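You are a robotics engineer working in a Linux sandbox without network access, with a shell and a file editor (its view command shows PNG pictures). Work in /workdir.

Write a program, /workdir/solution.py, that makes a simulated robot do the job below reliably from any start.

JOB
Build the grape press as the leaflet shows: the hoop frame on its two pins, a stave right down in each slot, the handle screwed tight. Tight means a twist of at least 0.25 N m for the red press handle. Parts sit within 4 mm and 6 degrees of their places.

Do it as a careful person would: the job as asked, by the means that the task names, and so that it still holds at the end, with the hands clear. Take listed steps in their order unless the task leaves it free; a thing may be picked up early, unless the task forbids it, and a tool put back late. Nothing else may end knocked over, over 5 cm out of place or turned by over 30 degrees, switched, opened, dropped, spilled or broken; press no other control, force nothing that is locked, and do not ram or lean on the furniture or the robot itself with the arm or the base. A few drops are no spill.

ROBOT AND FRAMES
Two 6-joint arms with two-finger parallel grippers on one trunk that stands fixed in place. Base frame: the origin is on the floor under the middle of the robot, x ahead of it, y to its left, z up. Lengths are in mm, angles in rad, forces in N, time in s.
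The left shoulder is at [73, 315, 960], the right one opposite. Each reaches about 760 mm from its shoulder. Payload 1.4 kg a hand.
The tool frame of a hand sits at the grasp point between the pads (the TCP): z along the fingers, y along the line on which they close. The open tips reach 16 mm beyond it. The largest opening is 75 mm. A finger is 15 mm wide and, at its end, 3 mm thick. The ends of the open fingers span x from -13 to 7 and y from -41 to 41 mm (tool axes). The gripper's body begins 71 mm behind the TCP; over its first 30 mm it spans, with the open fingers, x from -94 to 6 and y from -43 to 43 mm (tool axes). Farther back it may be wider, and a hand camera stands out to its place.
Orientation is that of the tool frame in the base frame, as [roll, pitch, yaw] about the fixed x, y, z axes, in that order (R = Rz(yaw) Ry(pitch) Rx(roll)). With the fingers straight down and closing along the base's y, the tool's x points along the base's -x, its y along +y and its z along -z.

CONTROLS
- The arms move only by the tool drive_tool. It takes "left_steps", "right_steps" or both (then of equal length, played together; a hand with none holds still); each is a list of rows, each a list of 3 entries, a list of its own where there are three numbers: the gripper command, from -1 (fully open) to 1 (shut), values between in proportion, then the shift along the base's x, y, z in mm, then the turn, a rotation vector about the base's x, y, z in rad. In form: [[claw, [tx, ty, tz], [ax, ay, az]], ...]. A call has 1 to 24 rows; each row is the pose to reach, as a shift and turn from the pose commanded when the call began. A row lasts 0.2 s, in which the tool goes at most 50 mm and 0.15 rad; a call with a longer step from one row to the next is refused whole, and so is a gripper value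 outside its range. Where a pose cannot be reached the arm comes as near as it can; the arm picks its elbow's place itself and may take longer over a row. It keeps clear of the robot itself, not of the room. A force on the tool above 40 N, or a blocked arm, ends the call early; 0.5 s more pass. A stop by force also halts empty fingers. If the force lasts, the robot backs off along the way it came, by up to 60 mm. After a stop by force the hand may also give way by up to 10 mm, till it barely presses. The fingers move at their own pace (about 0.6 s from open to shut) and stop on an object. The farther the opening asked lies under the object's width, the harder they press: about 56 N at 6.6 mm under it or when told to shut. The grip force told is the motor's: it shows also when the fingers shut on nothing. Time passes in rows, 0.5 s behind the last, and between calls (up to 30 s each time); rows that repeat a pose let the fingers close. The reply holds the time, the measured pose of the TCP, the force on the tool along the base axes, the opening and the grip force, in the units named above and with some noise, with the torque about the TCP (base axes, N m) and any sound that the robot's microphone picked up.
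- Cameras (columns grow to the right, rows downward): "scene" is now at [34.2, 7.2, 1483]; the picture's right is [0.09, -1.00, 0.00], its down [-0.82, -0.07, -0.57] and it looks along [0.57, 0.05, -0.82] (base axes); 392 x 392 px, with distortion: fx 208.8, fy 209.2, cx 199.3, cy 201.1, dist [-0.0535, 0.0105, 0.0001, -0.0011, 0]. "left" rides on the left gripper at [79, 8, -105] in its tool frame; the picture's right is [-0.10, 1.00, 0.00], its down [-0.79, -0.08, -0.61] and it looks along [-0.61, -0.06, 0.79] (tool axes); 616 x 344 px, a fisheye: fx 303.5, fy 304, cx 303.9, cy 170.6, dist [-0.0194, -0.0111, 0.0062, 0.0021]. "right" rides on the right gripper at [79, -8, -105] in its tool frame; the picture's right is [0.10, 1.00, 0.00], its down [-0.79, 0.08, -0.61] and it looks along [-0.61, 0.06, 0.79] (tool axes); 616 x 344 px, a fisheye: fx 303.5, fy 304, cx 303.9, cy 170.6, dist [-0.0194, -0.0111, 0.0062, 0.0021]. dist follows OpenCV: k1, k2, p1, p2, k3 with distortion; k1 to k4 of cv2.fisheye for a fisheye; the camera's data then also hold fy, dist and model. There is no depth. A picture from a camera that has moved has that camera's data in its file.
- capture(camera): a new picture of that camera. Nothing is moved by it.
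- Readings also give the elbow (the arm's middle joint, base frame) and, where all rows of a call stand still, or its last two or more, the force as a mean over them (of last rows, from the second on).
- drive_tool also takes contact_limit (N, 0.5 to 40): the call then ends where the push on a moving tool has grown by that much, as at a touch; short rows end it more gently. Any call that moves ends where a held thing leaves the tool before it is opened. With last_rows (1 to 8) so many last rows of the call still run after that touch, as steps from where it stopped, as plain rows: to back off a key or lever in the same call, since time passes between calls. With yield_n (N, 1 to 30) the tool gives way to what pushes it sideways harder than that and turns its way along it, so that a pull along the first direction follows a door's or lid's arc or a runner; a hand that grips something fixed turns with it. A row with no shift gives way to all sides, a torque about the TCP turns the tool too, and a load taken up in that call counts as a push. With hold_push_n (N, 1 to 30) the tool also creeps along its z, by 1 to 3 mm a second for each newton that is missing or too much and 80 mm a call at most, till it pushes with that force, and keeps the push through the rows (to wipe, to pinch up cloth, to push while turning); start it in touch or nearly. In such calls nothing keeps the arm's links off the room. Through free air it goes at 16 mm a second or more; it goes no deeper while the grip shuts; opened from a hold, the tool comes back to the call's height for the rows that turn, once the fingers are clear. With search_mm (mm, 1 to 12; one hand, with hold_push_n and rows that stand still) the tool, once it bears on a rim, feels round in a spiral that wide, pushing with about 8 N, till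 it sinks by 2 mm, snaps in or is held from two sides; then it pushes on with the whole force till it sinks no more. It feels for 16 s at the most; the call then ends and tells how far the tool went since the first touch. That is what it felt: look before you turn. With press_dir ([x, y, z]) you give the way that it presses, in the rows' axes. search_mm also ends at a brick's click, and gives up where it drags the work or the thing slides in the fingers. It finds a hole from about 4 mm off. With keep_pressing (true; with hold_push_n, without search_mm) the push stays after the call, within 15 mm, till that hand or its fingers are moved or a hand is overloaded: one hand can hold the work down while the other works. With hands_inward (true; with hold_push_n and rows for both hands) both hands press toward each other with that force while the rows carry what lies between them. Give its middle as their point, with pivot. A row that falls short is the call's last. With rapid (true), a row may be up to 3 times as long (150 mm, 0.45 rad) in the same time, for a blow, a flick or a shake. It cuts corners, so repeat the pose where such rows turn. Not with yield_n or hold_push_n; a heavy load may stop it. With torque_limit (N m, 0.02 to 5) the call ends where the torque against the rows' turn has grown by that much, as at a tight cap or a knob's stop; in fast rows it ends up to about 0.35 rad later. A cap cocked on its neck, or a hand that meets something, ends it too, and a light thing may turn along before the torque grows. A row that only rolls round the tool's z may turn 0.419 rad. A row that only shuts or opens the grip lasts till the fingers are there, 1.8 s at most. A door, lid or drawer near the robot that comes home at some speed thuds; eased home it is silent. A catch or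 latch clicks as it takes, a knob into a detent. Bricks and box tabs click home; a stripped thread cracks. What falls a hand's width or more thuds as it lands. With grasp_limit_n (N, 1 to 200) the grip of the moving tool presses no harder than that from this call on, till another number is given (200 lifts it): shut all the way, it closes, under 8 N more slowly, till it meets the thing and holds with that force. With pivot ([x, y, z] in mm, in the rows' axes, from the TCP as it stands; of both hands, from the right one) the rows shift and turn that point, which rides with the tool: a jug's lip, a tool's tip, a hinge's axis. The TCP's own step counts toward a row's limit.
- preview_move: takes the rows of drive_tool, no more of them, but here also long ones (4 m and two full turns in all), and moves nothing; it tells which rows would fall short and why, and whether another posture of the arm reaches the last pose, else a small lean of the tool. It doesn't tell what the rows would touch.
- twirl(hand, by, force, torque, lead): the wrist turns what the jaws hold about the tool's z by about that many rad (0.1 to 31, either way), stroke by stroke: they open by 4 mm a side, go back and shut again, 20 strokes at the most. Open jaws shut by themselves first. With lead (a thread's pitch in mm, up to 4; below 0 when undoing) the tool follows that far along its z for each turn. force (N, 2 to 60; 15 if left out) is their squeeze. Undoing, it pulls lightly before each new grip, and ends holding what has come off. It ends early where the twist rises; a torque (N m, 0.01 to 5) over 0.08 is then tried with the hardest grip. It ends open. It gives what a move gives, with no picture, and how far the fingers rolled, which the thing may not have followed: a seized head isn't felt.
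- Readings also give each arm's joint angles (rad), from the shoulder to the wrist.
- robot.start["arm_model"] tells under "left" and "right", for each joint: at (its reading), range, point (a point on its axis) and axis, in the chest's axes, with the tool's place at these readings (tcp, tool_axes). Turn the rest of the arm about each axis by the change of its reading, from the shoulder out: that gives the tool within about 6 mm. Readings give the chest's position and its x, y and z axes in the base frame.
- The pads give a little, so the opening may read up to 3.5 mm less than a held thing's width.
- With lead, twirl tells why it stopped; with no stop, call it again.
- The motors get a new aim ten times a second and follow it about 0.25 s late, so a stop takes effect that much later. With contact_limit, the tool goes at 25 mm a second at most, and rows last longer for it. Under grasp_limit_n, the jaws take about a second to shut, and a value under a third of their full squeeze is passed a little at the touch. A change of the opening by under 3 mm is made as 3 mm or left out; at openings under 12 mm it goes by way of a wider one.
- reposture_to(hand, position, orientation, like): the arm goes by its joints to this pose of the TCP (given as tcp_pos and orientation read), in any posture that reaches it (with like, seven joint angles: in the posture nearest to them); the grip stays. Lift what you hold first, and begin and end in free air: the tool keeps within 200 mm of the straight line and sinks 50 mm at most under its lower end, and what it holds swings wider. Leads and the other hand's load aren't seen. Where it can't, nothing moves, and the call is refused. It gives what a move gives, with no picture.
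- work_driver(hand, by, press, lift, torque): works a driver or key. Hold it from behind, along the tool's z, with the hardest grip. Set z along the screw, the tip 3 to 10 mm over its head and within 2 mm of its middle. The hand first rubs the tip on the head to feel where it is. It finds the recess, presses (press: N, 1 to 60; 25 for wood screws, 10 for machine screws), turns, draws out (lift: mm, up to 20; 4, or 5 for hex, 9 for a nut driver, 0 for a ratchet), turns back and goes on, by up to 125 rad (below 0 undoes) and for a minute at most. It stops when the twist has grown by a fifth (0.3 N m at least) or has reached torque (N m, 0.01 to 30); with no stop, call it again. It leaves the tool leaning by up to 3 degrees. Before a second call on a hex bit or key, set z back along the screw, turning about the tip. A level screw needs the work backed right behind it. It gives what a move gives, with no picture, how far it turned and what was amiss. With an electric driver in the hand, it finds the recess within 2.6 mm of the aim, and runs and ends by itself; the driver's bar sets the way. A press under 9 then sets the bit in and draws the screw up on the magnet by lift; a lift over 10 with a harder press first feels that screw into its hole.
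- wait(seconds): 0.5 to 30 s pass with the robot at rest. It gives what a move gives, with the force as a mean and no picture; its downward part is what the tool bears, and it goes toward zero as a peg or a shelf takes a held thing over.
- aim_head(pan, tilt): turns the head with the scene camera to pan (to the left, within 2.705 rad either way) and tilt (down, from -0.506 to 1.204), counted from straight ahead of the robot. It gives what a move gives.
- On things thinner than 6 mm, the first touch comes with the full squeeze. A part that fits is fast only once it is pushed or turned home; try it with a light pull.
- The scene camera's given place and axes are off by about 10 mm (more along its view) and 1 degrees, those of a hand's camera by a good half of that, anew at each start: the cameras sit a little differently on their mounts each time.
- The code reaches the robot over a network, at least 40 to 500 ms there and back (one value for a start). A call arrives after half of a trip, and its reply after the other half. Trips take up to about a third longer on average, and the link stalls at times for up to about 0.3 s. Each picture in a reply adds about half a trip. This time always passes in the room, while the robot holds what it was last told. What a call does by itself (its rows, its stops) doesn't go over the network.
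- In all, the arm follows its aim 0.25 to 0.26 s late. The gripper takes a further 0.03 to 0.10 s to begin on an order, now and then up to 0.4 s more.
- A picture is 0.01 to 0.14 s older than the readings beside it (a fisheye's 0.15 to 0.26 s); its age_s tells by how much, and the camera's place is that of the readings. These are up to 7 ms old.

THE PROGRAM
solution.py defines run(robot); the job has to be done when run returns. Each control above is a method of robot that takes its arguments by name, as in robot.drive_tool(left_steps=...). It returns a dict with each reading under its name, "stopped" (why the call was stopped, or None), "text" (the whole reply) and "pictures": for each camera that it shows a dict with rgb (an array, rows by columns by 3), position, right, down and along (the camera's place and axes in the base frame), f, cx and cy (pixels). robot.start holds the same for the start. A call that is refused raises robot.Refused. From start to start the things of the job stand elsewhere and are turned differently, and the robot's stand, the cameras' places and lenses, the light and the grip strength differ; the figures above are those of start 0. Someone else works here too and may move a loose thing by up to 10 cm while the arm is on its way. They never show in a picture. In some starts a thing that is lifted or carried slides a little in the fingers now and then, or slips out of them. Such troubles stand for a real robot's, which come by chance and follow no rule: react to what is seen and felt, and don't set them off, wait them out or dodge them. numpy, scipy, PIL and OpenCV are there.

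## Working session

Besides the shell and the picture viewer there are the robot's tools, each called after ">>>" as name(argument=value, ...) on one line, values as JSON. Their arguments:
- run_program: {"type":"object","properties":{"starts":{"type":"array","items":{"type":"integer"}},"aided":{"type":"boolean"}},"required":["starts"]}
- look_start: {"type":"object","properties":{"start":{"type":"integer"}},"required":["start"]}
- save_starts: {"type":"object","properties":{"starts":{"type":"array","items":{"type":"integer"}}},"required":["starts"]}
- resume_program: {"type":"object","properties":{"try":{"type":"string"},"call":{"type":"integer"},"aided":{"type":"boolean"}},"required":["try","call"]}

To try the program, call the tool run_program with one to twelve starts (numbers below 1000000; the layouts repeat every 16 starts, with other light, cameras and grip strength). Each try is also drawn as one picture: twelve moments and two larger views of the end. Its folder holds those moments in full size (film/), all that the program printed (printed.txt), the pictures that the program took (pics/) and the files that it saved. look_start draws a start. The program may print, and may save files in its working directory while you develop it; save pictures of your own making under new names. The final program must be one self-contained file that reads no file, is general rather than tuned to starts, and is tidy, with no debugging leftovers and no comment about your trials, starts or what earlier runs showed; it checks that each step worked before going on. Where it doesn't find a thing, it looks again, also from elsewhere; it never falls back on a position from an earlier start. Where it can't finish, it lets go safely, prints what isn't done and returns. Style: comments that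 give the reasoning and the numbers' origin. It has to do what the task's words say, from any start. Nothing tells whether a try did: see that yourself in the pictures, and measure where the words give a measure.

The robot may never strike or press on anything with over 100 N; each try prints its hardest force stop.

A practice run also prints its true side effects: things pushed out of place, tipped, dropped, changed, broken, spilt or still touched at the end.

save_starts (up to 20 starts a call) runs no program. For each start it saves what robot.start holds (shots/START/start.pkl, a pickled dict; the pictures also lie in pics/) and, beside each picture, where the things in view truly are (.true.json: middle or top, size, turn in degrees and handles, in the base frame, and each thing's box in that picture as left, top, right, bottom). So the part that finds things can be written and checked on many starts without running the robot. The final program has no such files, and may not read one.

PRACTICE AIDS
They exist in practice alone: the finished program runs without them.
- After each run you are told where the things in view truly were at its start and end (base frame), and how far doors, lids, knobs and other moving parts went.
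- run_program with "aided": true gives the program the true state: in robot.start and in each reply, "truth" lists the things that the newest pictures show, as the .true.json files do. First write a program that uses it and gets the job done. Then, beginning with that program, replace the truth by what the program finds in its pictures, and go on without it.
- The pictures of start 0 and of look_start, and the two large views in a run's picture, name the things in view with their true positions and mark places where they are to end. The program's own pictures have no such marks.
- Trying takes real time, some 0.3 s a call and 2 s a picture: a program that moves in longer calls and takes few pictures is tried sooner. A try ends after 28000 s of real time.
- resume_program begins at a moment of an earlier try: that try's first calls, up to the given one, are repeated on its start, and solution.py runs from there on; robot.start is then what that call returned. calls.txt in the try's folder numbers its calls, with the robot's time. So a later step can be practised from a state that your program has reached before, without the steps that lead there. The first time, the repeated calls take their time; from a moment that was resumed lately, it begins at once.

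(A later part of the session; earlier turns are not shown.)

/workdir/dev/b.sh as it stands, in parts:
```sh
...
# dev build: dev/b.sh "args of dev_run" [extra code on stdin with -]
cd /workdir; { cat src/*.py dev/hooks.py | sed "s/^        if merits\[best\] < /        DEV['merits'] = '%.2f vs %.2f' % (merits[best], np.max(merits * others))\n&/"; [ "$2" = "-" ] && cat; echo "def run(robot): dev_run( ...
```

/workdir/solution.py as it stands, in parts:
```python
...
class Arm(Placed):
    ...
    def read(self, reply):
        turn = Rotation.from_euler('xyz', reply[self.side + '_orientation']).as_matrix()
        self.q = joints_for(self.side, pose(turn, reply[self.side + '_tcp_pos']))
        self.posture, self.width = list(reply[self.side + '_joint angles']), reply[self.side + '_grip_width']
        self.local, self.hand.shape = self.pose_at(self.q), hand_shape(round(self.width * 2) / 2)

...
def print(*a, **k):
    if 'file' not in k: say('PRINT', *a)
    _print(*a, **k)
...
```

View /workdir/runs/073_start221/film.png

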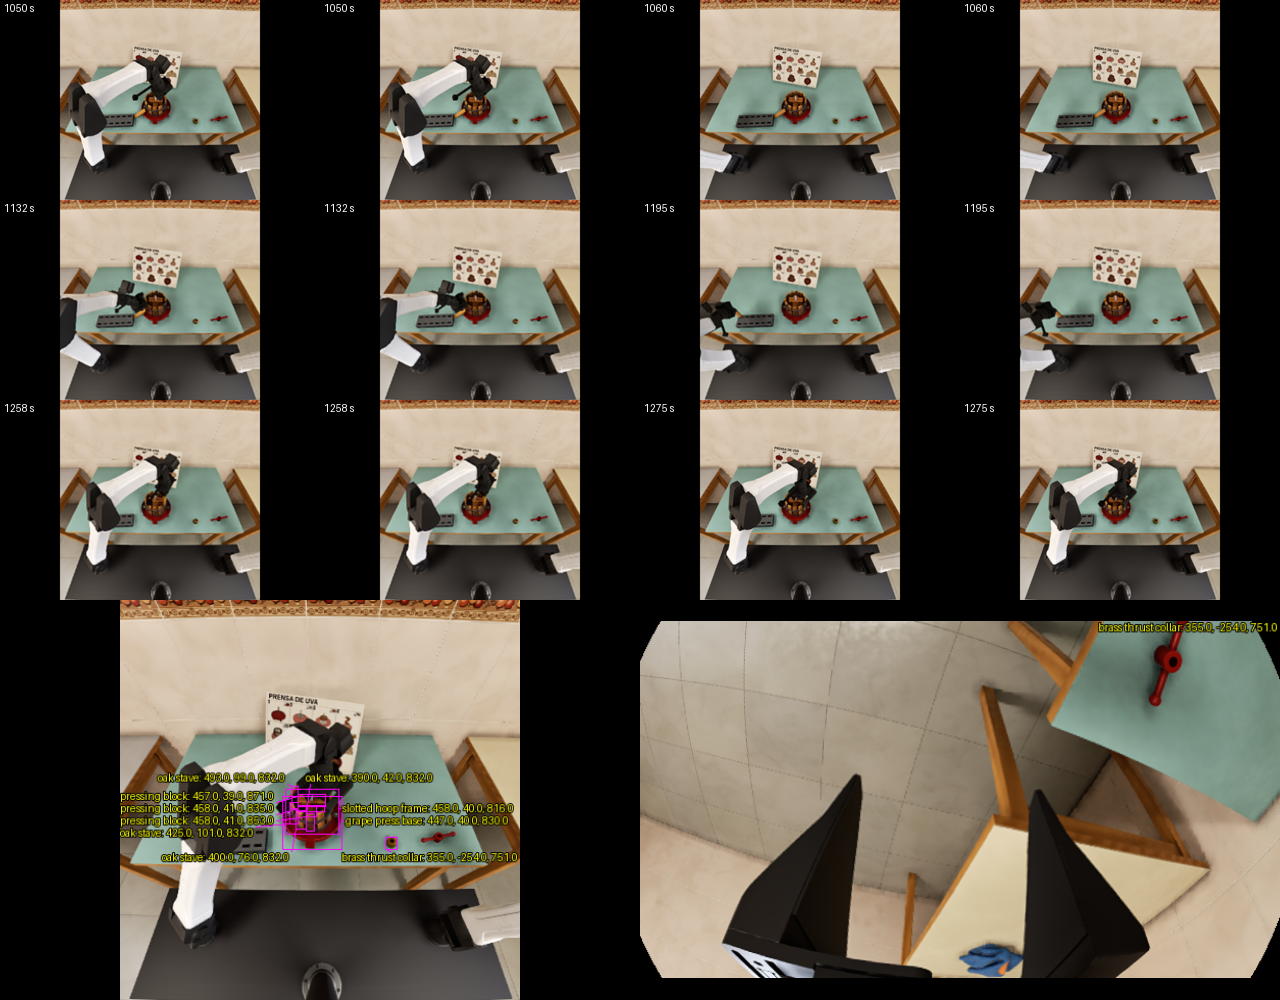

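```bash
cd /workdir; grep -v "   as\| grip " runs/073_start221/log.txt | cut -c1-200 | tail -42
```

```text
1155.9 c560 look 153 left lyin:0.95/77(0.7,0.3)
1157.9 c561   settle left 1 at [310.9 655.1 789.2] miss [-0.7 -0.   0.3] [-0.6  1.   2.6] lag [ 1.2 -1.5  1.3  1.3  0.6  1.4]
1160.5 c563   slide [ -0.  -0. -26.] short [1.5 0.8 0.7] F [-1.3, -1.6, 2.2] lag [-1.3  1.7 -6.1  2.2 -2.3  0.9]
1163.8 c567   slide [-0. -0. -4.] short [ 1.2  1.3 -2.1] F [0.3, 0.6, 4.0] lag [-2.3  6.6 -4.  -7.2  3.2 -2.2]
1167.6 c571 look 154 left lyin:0.99/105(4.4,0.5)
1171.5 c572   settle left 1 at [307.5 660.  817.4] miss [-0.6 -1.6 -2.5] [-1.8  4.7  0.3] lag [-0.5 -0.9 10.3 -7.3  3.6  2.1]
1171.5 c573 look 155 left lyin:0.88/147(1.5,0.1)
1174.1 c574   settle left 1 at [306.3 657.4 776.5] miss [ 0.1  0.3 -0.1] [-0.6  0.9  0.5] lag [-0.1  1.5 -3.2  2.2  0.5  0.8]
1174.1 c575 look 156 left lyin:0.97/121(0.9,0.0)
1179.6 c578   settle left 3 at [306.5 659.7 776.5] miss [-0.6 -1.6 -0.2] [-2.8  3.3 -0.1] lag [-0.2 -4.1  8.2 -0.5  2.1  0.7]
1181.7 c580   slide [ -0.   -0.  -16.5] short [ 1.8 -1.3  2. ] F [0.0, -0.5, 0.3] lag [ -1.4   1.1  -3.5   8.2 -12.6  -4.1]
1184.7 c582   slide [ 0.  0. 55.] short [ 0.5 -0.1  2.7] F [-1.0, 0.1, -1.3] lag [-0.7 -5.5 -0.2  3.2 -2.9 -4.1]
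1184.7 c583 look 157 left lyin:0.90/83(0.6,0.3)
1194.9 c585   settle left 2 at [362.5 440.2 881.2] miss [ 0.  -0.4  0.6] [ 1.4 -3.8 -1.7] lag [ 0.2 -4.   2.1 -1.9 -2.3 -0. ]
1207.3 c589   settle right 3 at [287.9 235.6 920.4] miss [ 0.2  0.3 -0.9] [ 0.9  3.4 -0.1] lag [-1.1  2.8 -1.7 -0.6  3.4 -1.4]
1207.3 c589   watcher far 391 across 0.90 elev 26
1207.3 c590 look 158 left base:0.80/423(0.7,0.1) stav:0.90/84(1.1,0.4)
1207.3 c591 look 159 right hand:0.90(0.0) rack:0.99/217(0.6,0.1) stav:0.88/120(0.2,0.4)
1213.5 c594   settle left 3 at [360.8 439.9 881.6] miss [ 0.9 -0.   0.1] [ 2.4 -3.5 -3.6] lag [-0.8  3.2  0.2 -6.8 -2.5 -1.8]
1215.3 c595   slide [ -0.  -0. -26.] short [ 0.1 -1.7  0.2] F [-0.5, -0.3, 0.3] lag [-4.  -2.8  5.2 -5.6 -1.3 -2.6]
1215.3 c596 look 160 right hand:0.92(0.0) rack:0.99/216(0.1,0.0) stav:0.92/85(0.3,0.0)
1216.6 c597   slide [-0. -0. -8.] short [ 0.2 -1.2 -0.6] F [0.8, -0.1, 0.9] lag [-2.7  2.6  3.6 -7.6 -2.3 -3.1]
1220.5 c601 look 161 left rack:1.00/32(0.3,0.0) base:0.79/408(1.0,0.1) stav:0.82/68(0.9,0.6)
1239.0 c605   settle left 2 at [376.9 435.6 914.6] miss [-0.2  0.5  1.6] [ 0.2 -2.4  3.7] lag [ 1.7 -4.1 -1.6  3.7 -0.1 -0.2]
1239.0 c606 look 162 left rack:0.98/45(0.2,0.0) stav:0.94/121(0.5,1.4)
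1241.4 c607   settle left 1 at [374.2 435.7 885.8] miss [1.2 0.4 1.6] [ 0.7 -5.4 -3.4] lag [ 0.8 -3.1 -2.3 -1.9 -1.7 -4.4]
1241.4 c608 look 163 left rack:0.96/56(1.1,0.1) stav:0.91/131(1.1,0.6)
1243.4 c609   settle left 1 at [376.3 435.7 888.5] miss [-1.2  0.1 -1.2] [-1.5  2.1 -1.7] lag [ 1.8 -0.9  6.4 -4.4 -1.2 -3.7]
1244.8 c610   slide [ -0.  -0. -26.] short [ 0.  -1.  -1.8] F [-0.9, -0.3, 0.5] lag [-2.8  3.   3.7 -5.9 -0.3 -4.3]
1247.8 c612   slide [ 0.  0. 55.] short [-0.7 -1.   0.1] F [0.9, -0.8, -0.7] lag [-2.7 -3.3  3.8  0.4  0.9 -0.7]
1247.8 c613 look 164 left stav:0.70/131(0.6,0.2)
1257.9 c615   settle left 2 at [422.  -19.4 983.8] miss [-0.1  0.1  0.7] [ 0.1  1.5 -1.8] lag [-0.   0.7 -3.1  3.5 -1.9 -1. ]
1257.9 c616 look 165 left base:0.71/859(0.8,0.1) handl:0.92/142(0.9,0.1) coll:0.94/90(0.1,0.0) stav:0.62/126(0.1,0.0)
1257.9 c616   foot r/t/z [ 0.3 -0.   7.9] mid [ 0.2 -0.   7.4] yaw -0.1
1260.6 c617   settle left 1 at [421.8 -19.2 987. ] miss [ 0.  -0.2 -2.4] [1.9 2.1 3. ] lag [-0.4  2.3  5.3 -4.6  1.6  3.4]
1263.2 c619   slide [ -0.  -0. -26.] short [ 0.2 -0.5 -1.8] F [0.1, -0.3, -1.3] lag [ -1.2  -3.3  13.5 -14.6   1.8  -1. ]
1266.2 c621   slide [ -0.  -0. -67.] short [ 0.9 -0.4 -0.8] F [0.2, 0.0, 3.6] lag [ -1.1  -1.7   7.4 -12.5   5.3  -1.2]
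1270.6 c625 look 166 left base:0.72/849(0.3,0.0) handl:0.88/142(0.7,0.1) coll:0.94/90(0.1,0.0) stav:0.54/67(0.8,0.9)
1275.1 c626   settle left 1 at [385.5  13.8 955.1] miss [ 0.7 -0.7  1.4] [-1.8 -4.6 -0.8] lag [-1.2 -0.  -5.3  0.7  2.3  0.4]
1275.1 c627 look 167 left hand:0.92(0.0) base:0.72/1609(0.2,0.0) handl:0.86/140(0.3,0.0) coll:0.96/89(0.1,0.0) stav:0.70/66(0.7,1.0)
1275.1 c627 MISFIT stave high 0.7 tilt 0.2 turn -1.0 xy [ 0. -0.]
1275.1 c627 ===== end
```

```bash
cd /workdir; cp -r src /tmp/src_073; cat src/*.py > solution.py; python - <<'E'
import ast,re,collections
s=open('/workdir/solution.py').read(); t=ast.parse(s)
words=collections.Counter(re.findall(r'[A-Za-z_]\w*',re.sub(r'#.*|"""(?s:.*?)"""','',s)))
defs=set()
for n in ast.walk(t):
    if isinstance(n,(ast.FunctionDef,ast.ClassDef)): defs.add(n.name)
    elif isinstance(n,ast.Name) and isinstance(n.ctx,ast.Store): defs.add(n.id)
    elif isinstance(n,ast.Attribute) and isinstance(n.ctx,ast.Store): defs.add(n.attr)
    elif isinstance(n,ast.alias): defs.add(n.asname or n.name)
    elif isinstance(n,ast.arg): defs.add(n.arg)
print('once:',[d for d in defs if words[d]<2])
for f in ast.walk(t):
    if isinstance(f,ast.FunctionDef):
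        st={n.id for n in ast.walk(f) if isinstance(n,ast.Name) and isinstance(n.ctx,ast.Store)}|{a.arg for a in f.args.args}
        ld={n.id for n in ast.walk(f) if isinstance(n,ast.Name) and isinstance(n.ctx,ast.Load)}
        u=st-ld-{'_','self'}
        if u: print(f.name,u)
print(max(map(len,s.splitlines())), len(s.splitlines()))
E
grep -n -i "print(\|open(\|truth\|pickle\|import \|\bstarts\?\b\|trial\|\brun \|debug\|todo\|earlier" solution.py | cut -c1-190
```

```text
once: ['run']
155 2600
11:import contextlib
12:import functools
13:import itertools
14:from collections import Counter, namedtuple
16:import cv2
17:import numpy as np
18:from scipy.linalg import block_diag
19:from scipy.spatial import ConvexHull
20:from scipy.spatial.transform import Rotation
132:# The links, from robot.start["arm_model"]. The joints are: azimuth, shoulder, elbow, wrist pitch, wrist yaw, roll.
352:    def circle(self, r, z, at=(0.0, 0.0), start=0.0, end=2 * np.pi):
353:        n = max(10, int((end - start) * r / self.SPACING + 0.37))
354:        a = start + (np.arange(n) + 0.5) * (end - start) / n
440:        """How far points lie outside the solids; beside an edge it tells a little less than the truth."""
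456:    def footprint(self):
488:            start, ends = apply(to_screen, camera), apply(to_screen @ T, points)
490:            if np.all(np.minimum(start, ends.min(0)) < high) and np.all(np.maximum(start, ends.max(0)) > low):
491:                keep = ~screen.shape.hides(start, ends, 1.0 if screen.kind == 'hand' and screen is not body else -0.4)
691:    start, end = -np.pi / 2 + SPOUT_GAP, 1.5 * np.pi - SPOUT_GAP
693:        shape.circle(PAN_RADIUS, z, start=start, end=end)
696:    angles = np.linspace(start, end, 21)
902:        self.read(robot.start)
1016:        start = self.pose_at(self.aim)
1017:        step = step_between(start, T)
1019:        return [self.solve(moved(start, step * (k + 1) / n)) for k in range(n)]
1095:        self.P, size = np.delete(np.delete(self.P, gone, 0), gone, 1), gone.stop - gone.start
1096:        self.slots = {other: slot if slot.start < gone.start else slice(slot.start - size, slot.stop - size) for other, slot in self.slots.items()}
1172:        self.ahead = robot.start['head pan, tilt'][0]  # the head starts out facing the job
1485:        arm, start = self.arm, forward(self.arm.side, self.arm.aim)
1489:            return joints_for(arm.side, shifted(T, (start[2, 3] - T[2, 3]) * UP))
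1494:        far = np.linalg.norm(forward(arm.side, at(1.0))[:3, 3] - start[:3, 3]) + 1.0
1506:            start, end = self.raised(arm.aim, level), self.raised(goal, level)
1507:            far = np.linalg.norm(step_between(forward(arm.side, start), forward(arm.side, end))[:3])
1509:                    + [start + (end - start) * share for share in eased(max(far / pace, np.abs(end - start).max() / 0.11))]
1697:            touching = other.footprint()[:, None] - body.footprint()  # the shifts at which the two overlap
1985:            for taken in [*shunned] + [other.footprint() for other in self.world.standing() if other is not part]:
2024:        needed = hull([part.footprint() + along * inward + 50.0 * toward(a)[:2] for along in (0.0, 110.0) for a in yaws(45, 360)])
2026:                  and depth_in(needed[:, None] - other.footprint(), np.zeros(2)) > 0.0]
2044:        start, began = arm.pose_at(arm.aim), arm.at
2046:        press, pull = (wrench_of(force, start[:3, :3] @ TIPS) for force in (-4.0 * UP, 2.2 * unit(shift)))
2049:            arm.follow([arm.aim, *arm.line(shifted(start, shift), 8.0)], press + pull)
2050:        arm.follow([arm.solve(shifted(start, (arm.at - began) * [1, 1, 0]))], hold=0)
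2264:        self.top = np.concatenate([hull(world.table(surely=True))] + [body.footprint() for body in world.standing()])
2291:                swept = hull([base.footprint() + along * shift[:2] + 16.0 * toward(a)[:2] for along in (0, 1) for a in yaws(90, 360)])
2579:        """Does a step, with a fresh start after each setback. Returns whether it is done."""
2588:                print(f'{name}: {setback}')
2599:        print(f'withdrawing: {setback}')
2600:    print('Not done: ' + ', '.join(left) if left else 'The press is built.')
```

```bash
cd /workdir; sed -n 1,60p src/a_geom.py; cat src/c_parts.py
```

```text
"""Builds the grape press in the leaflet's order: strainer, round board, three blocks crosswise, hoop frame,
twelve staves, collar, handle.

The arms are soft and their readings are degrees off, so the cameras lead. Every picture is matched against
the known shapes of the parts, and one Kalman filter keeps both the parts' places and each arm's errors.
The same softness gives forces: a joint that is commanded beyond where it can go pushes in proportion.

Lengths are in mm, angles in rad, forces in N. The world frame is the robot's base frame. A part's own frame
has its origin in the middle of its underside, z up. Sizes were measured in close pictures of the parts.
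"""
import contextlib
import functools
import itertools
from collections import Counter, namedtuple

import cv2
import numpy as np
from scipy.linalg import block_diag
from scipy.spatial import ConvexHull
from scipy.spatial.transform import Rotation

# ----------------------------------------------------------------------------------------------
# Poses (4 x 4 matrices) and the arms' kinematics
# ----------------------------------------------------------------------------------------------

TABLE_Z = 740.0  # the table's height over the floor, on which the robot stands too
UP = np.array([0.0, 0.0, 1.0])
DOWN = np.diag([-1.0, 1.0, -1.0])  # the tool's axes with the fingers straight down, closing along y


def unit(v):
    v = np.asarray(v, float)
    return v / np.linalg.norm(v, axis=-1, keepdims=True)


def wrap(a, period=2 * np.pi):
    return (a + period / 2) % period - period / 2


def ramp(x, zero, one):
    return np.clip((x - zero) / (one - zero), 0.0, 1.0)


def rot_x(a):
    c, s = np.cos(a), np.sin(a)
    return np.array([[1, 0, 0], [0, c, -s], [0, s, c]])


def rot_y(a):
    c, s = np.cos(a), np.sin(a)
    return np.array([[c, 0, s], [0, 1, 0], [-s, 0, c]])


def rot_z(a):
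    c, s = np.cos(a), np.sin(a)
    return np.array([[c, -s, 0], [s, c, 0], [0, 0, 1]])


def expm(v):
    return cv2.Rodrigues(np.array(v, float))[0]


# ----------------------------------------------------------------------------------------------
# The parts and the hand
# ----------------------------------------------------------------------------------------------

PAN_RADIUS, PAN_FLOOR, PAN_RIM = 112.0, 34.0, 47.0  # the base's frame has x along the pins and the spout at -y
SPOUT_GAP, SPOUT_SIDE = 0.17, 15.0  # the wall is open by this angle either side of the spout; its sides stand at this x
SPINDLE_TOP, PIN_AT, PIN_TOP = 180.0, 91.6, 53.0
FRAME_INNER, FRAME_OUTER, FRAME_TOP, SLOT_AT = 60.0, 76.0, 84.0, 68.0  # a twelve-sided ring, a slot in each side
STAVE_WIDTH, STAVE_THICKNESS, STAVE_LENGTH = 26.0, 10.0, 115.0
HANDLE_HUB, HANDLE_ARM, HANDLE_ARM_Z = 15.6, 61.5, 16.0
POCKETS = [upright(42.0 * (i - 2.5), 52.0 * (j - 0.5), 5.0) for j in range(2) for i in range(6)]  # in the rack's frame
OPEN = 75.0  # the gripper's largest opening
# Rough weights, against which the soft joints are led.
WEIGHTS = {'strainer': 1.0, 'board': 1.3, 'block': 0.4, 'frame': 4.0, 'stave': 0.2, 'collar': 1.4, 'handle': 1.2}


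def rectangle(half_x, half_y, x=0.0, y=0.0):
    return np.array([[x - half_x, y - half_y], [x + half_x, y - half_y], [x + half_x, y + half_y], [x - half_x, y + half_y]])


def turned(outline, angle):
    return np.asarray(outline, float) @ rot_z(angle)[:2, :2].T


def yaws(step_deg, span_deg):
    return np.radians(np.arange(0.0, span_deg, step_deg))


def with_spout(shape):
    shape.prism(rectangle(SPOUT_SIDE + 1.5, 14.0, y=-122.0), 30.0, PAN_FLOOR, edges=False)
    shape.line([-SPOUT_SIDE - 1.5, -136.0, 30.0], [SPOUT_SIDE + 1.5, -136.0, 30.0])
    for side in (-1, 1):
        shape.prism(rectangle(1.5, 12.0, side * SPOUT_SIDE, -124.0), 30.0, PAN_RIM, edges=False)
        corners = [[side * (SPOUT_SIDE + 1.5), y, z] for y, z in ((-112, 30), (-136, 30), (-136, PAN_RIM), (-112, PAN_RIM))]
        for a, b in zip(corners, corners[1:]):
            shape.line(a, b)
    return shape


def base_shape():
    shape, low = with_spout(Shape('red', (32.0, 45.0), yaws(10, 360))), 27.0
    start, end = -np.pi / 2 + SPOUT_GAP, 1.5 * np.pi - SPOUT_GAP
    for z in (low, PAN_RIM):
        shape.circle(PAN_RADIUS, z, start=start, end=end)
    shape.cone(PAN_RADIUS, low, PAN_RADIUS, PAN_RIM, rims=(False, False), hides=False)
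    shape.cone(PAN_RADIUS, low, PAN_RADIUS, PAN_FLOOR, rims=(False, False))
    angles = np.linspace(start, end, 21)
    for a, b in zip(angles, angles[1:]):
        wall = [r * toward(t)[:2] for r in (PAN_RADIUS - 4.0, PAN_RADIUS) for t in (a, b)]
        shape.prism(wall, low, PAN_RIM, edges=False)
    for pin in ((-PIN_AT, 0.0), (PIN_AT, 0.0)):
        shape.cone(4.0, PAN_FLOOR, 4.0, PIN_TOP - 6.0, pin, rims=(False, True))
        shape.cone(4.0, PIN_TOP - 6.0, 0.5, PIN_TOP, pin, rims=(False, False))
    shape.cone(6.8, PAN_FLOOR, 6.8, SPINDLE_TOP - 7.0, rims=(True, False))
    shape.cone(6.8, SPINDLE_TOP - 7.0, 5.0, SPINDLE_TOP, rims=(False, True))
    return shape


def frame_shape():
    shape = with_lugs(Shape('iron', (78.0,)))
    half = np.tan(np.pi / 12)
    for k, angle in enumerate(yaws(30, 360)):
        side = turned([[r, r * half * s] for r, s in ((FRAME_INNER, -1), (FRAME_OUTER, -1), (FRAME_OUTER, 1), (FRAME_INNER, 1))], angle)
        slot = turned([[62.2, -13.7], [62.2, 13.7]], angle)
        for low, high in ((0.0, 17.5), (66.0, FRAME_TOP)):
            shape.prism(side, low, high, edges=False)
            for z in (low, high):
                shape.line([*side[1], z], [*side[2], z])
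                shape.line([*side[3], z], [*side[0], z])
            shape.line([*slot[0], high], [*slot[1], high])
        if k % 3 == 0:
            post = turned(rectangle(1.7, 6.0, FRAME_OUTER + 1.7), angle)
            shape.prism(post, 0.0, 81.0, edges=False)
            for corner in post[1:3]:
                shape.line([*corner, 17.5], [*corner, 66.0])
    return shape


def with_lugs(shape):
    for side in (-1, 1):
        shape.cone(11.1, 0.0, 11.1, 5.0, (side * PIN_AT, 0.0))
        shape.circle(4.3, 5.0, (side * PIN_AT, 0.0))
    return shape


def disc_shape(stuff, thickness, hub, height, hole):
    shape = Shape(stuff, (1.0, thickness - 1.0))
    shape.cone(56.0, 0.0, 56.0, thickness, rims=(thickness > 5.0, True))
    shape.cone(hub, thickness, hub, height)
    shape.circle(hole, height)
    return shape


def block_shape():
    shape = Shape('wood', (2.0, 16.0), yaws(10, 180))
    shape.prism(rectangle(48.0, 17.0), 0.0, 18.0)
    shape.circle(7.7, 18.0)
    return shape


def collar_shape():
    shape = Shape('brass', (15.0, 3.0))
    shape.cone(20.0, 0.0, 15.6, 22.0)
    shape.circle(7.7, 0.0)
    shape.circle(7.7, 22.0)
    return shape


def with_rods(shape):
    rod, ball = 5.5, 9.0
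    for side in (-1, 1):
        root, neck, end = (np.array([side * r, 0.0, HANDLE_ARM_Z]) for r in (HANDLE_HUB, HANDLE_ARM - ball, HANDLE_ARM))
        shape.rounds.append((root, neck, rod, rod))
        shape.solid([p + rod * rot_x(a)[:, 1] for p in (root, end) for a in yaws(60, 360)])
        shape.balls.append((end, ball))
        shape.solid(end + 0.65 * ball * np.array(list(itertools.product((-1, 1), repeat=3))))
    return shape


def handle_shape():
    shape = with_rods(Shape('red', (HANDLE_ARM_Z, HANDLE_ARM_Z + 3.0), yaws(6, 180)))
    shape.cone(HANDLE_HUB, 0.0, HANDLE_HUB, 25.7)
    shape.circle(7.1, 25.7)
    return shape


def stave_shape():
    shape, bevel = Shape('wood'), 2.0
    rings = [np.c_[rectangle(STAVE_WIDTH / 2 - inset, STAVE_THICKNESS / 2 - inset), np.full(4, z)]
             for inset, z in ((bevel, 0.0), (0.0, bevel), (0.0, STAVE_LENGTH - bevel), (bevel, STAVE_LENGTH))]
    shape.solid(np.concatenate(rings))
    for ring in rings:
        shape.loop(ring)
    for a, b in zip(rings[1], rings[2]):
        shape.line(a, b)
    return shape


def rack_shape():
    shape = Shape('iron', (5.0, 28.0), yaws(4, 180))
    shape.prism(rectangle(131.0, 45.3), 0.0, 30.0)
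    return shape


def full_rack_shape():
    """The dark rack is best found by the block of staves that stand in it."""
    shape = Shape('wood', (105.0, 70.0), yaws(4, 180), crowded=True)
    shape.prism(rectangle(118.0, 31.0), 30.0, 120.0, edges=False)
    return shape


SHAPES = {'base': base_shape(), 'frame': frame_shape(), 'block': block_shape(), 'collar': collar_shape(),
          'strainer': disc_shape('steel', 3.4, 15.8, 22.0, 7.3), 'board': disc_shape('wood', 15.4, 20.0, 30.0, 7.7),
          'handle': handle_shape(), 'stave': stave_shape(), 'rack': rack_shape(), 'full rack': full_rack_shape(),
          # Most edges of the base, the frame and the handle fit at any yaw. These features tell the right one.
          'base features': with_spout(Shape('red', turns=yaws(4, 360))), 'frame features': with_lugs(Shape('iron', turns=yaws(5, 180))),
          'handle features': with_rods(Shape('red', turns=yaws(6, 180))), 'block features': block_shape()}
# After a fall, a stave lies on its face. The collar, which tapers by 0.2 rad, and the handle may lie on their heads or sides.
FELLED = rot_y(np.pi / 2) @ rot_z(np.pi / 2)
SHAPES.update({'lying stave': SHAPES['stave'].laid(FELLED, (2.5, 8.0), yaws(10, 180)),
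               'upturned collar': SHAPES['collar'].laid(rot_y(np.pi), (7.0, 19.0)),
               'lying collar': SHAPES['collar'].laid(rot_y(np.pi / 2 + 0.2), (12.0, 22.0)),
               'upturned handle': SHAPES['handle'].laid(rot_y(np.pi / 2) @ FELLED, (9.7, 12.7), yaws(6, 180)),
               'lying handle': SHAPES['handle'].laid(FELLED, (HANDLE_HUB, HANDLE_HUB + 3.0), yaws(6, 180))})

# A finger in the tool frame, measured in pictures: at each z, its thickness and the x of its back edge. Its front is at x = 7.
FINGER = np.array([[16.0, 2.3, -6.8], [-10.8, 7.1, -25.1], [-35.0, 16.5, -46.0], [-50.0, 22.3, -86.0], [-62.0, 22.3, -91.0]])
CAMERA = np.array([79.0, 0.0, -105.0])
PINCH = np.array([-1.5, 0.0, 8.0])  # the spot of the pads that takes things: near the tips, for the parts are low
TIPS = np.array([7.0, 0.0, 16.0])  # the corner that is lowest when the fingers lean


@functools.cache
def hand_shape(width):
    shape = Shape('black')
    for side in (-1, 1):
        inner = side * width / 2
        sections = [[[x, inner + side * t, z] for x in (7.0, back) for t in (0.0, thickness)] for z, thickness, back in FINGER]
        for a, b in zip(sections, sections[1:]):
            shape.solid(a + b)
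            shape.line(a[1], b[1])
        tip = sections[0]
        shape.line(tip[0], tip[1])
        shape.line(tip[0], tip[2])
        shape.line(tip[2], [-41.6, inner, -35.0])
    shape.prism(rectangle(52.0, 62.0, -43.0), -100.0, -60.0, edges=False)
    shape.prism(rectangle(48.0, 45.0, -44.0), -215.0, -100.0, edges=False)
    return shape


@functools.cache
def hand_spheres(width):
    """Rows of x, y, z and radius that wrap the hand, for keeping it clear of things."""
    rows = []
    for z in np.r_[16.0, np.arange(11.0, -70.0, -7.0)]:
        thickness, back = (np.interp(-z, -FINGER[:, 0], FINGER[:, k]) for k in (1, 2))
        rows += [[x, side * (width / 2 + t), z, 0.0] for x in np.linspace(7.0, back, int((7.0 - back) / 8.0) + 2)
                 for side in (-1, 1) for t in (0.0, thickness)]
    # The gripper's body as the task gives it, and somewhat wider farther back; the camera (a 30 mm cube) on its arm.
    for z, half in ((-69.0, 38.0), (-81.0, 40.0), (-93.0, 42.0), (-110.0, 44.0), (-130.0, 40.0)):
        rows += [[x, y, z, 8.0] for x in np.linspace(-86.0, -2.0, 9) for y in np.linspace(-half, half, 9)
                 if z > -70.0 or x in (-86.0, -2.0) or abs(y) == half]
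    rows += [[86.0, y, -115.0, 23.0] for y in (-8.0, 8.0)] + [[x, 0.0, -135.0, 18.0] for x in (15.0, 35.0, 55.0)]
    return np.array(rows + [[*WRIST, 45.0]])
```

```bash
cd /workdir; sed -i 's/beside an edge it tells a little less than the truth\./beside an edge, somewhat less than that./' src/b_vision.py; cat src/*.py > solution.py; python -c "import solution; print('ok')"; rm -rf __pycache__
```

```text
ok
```

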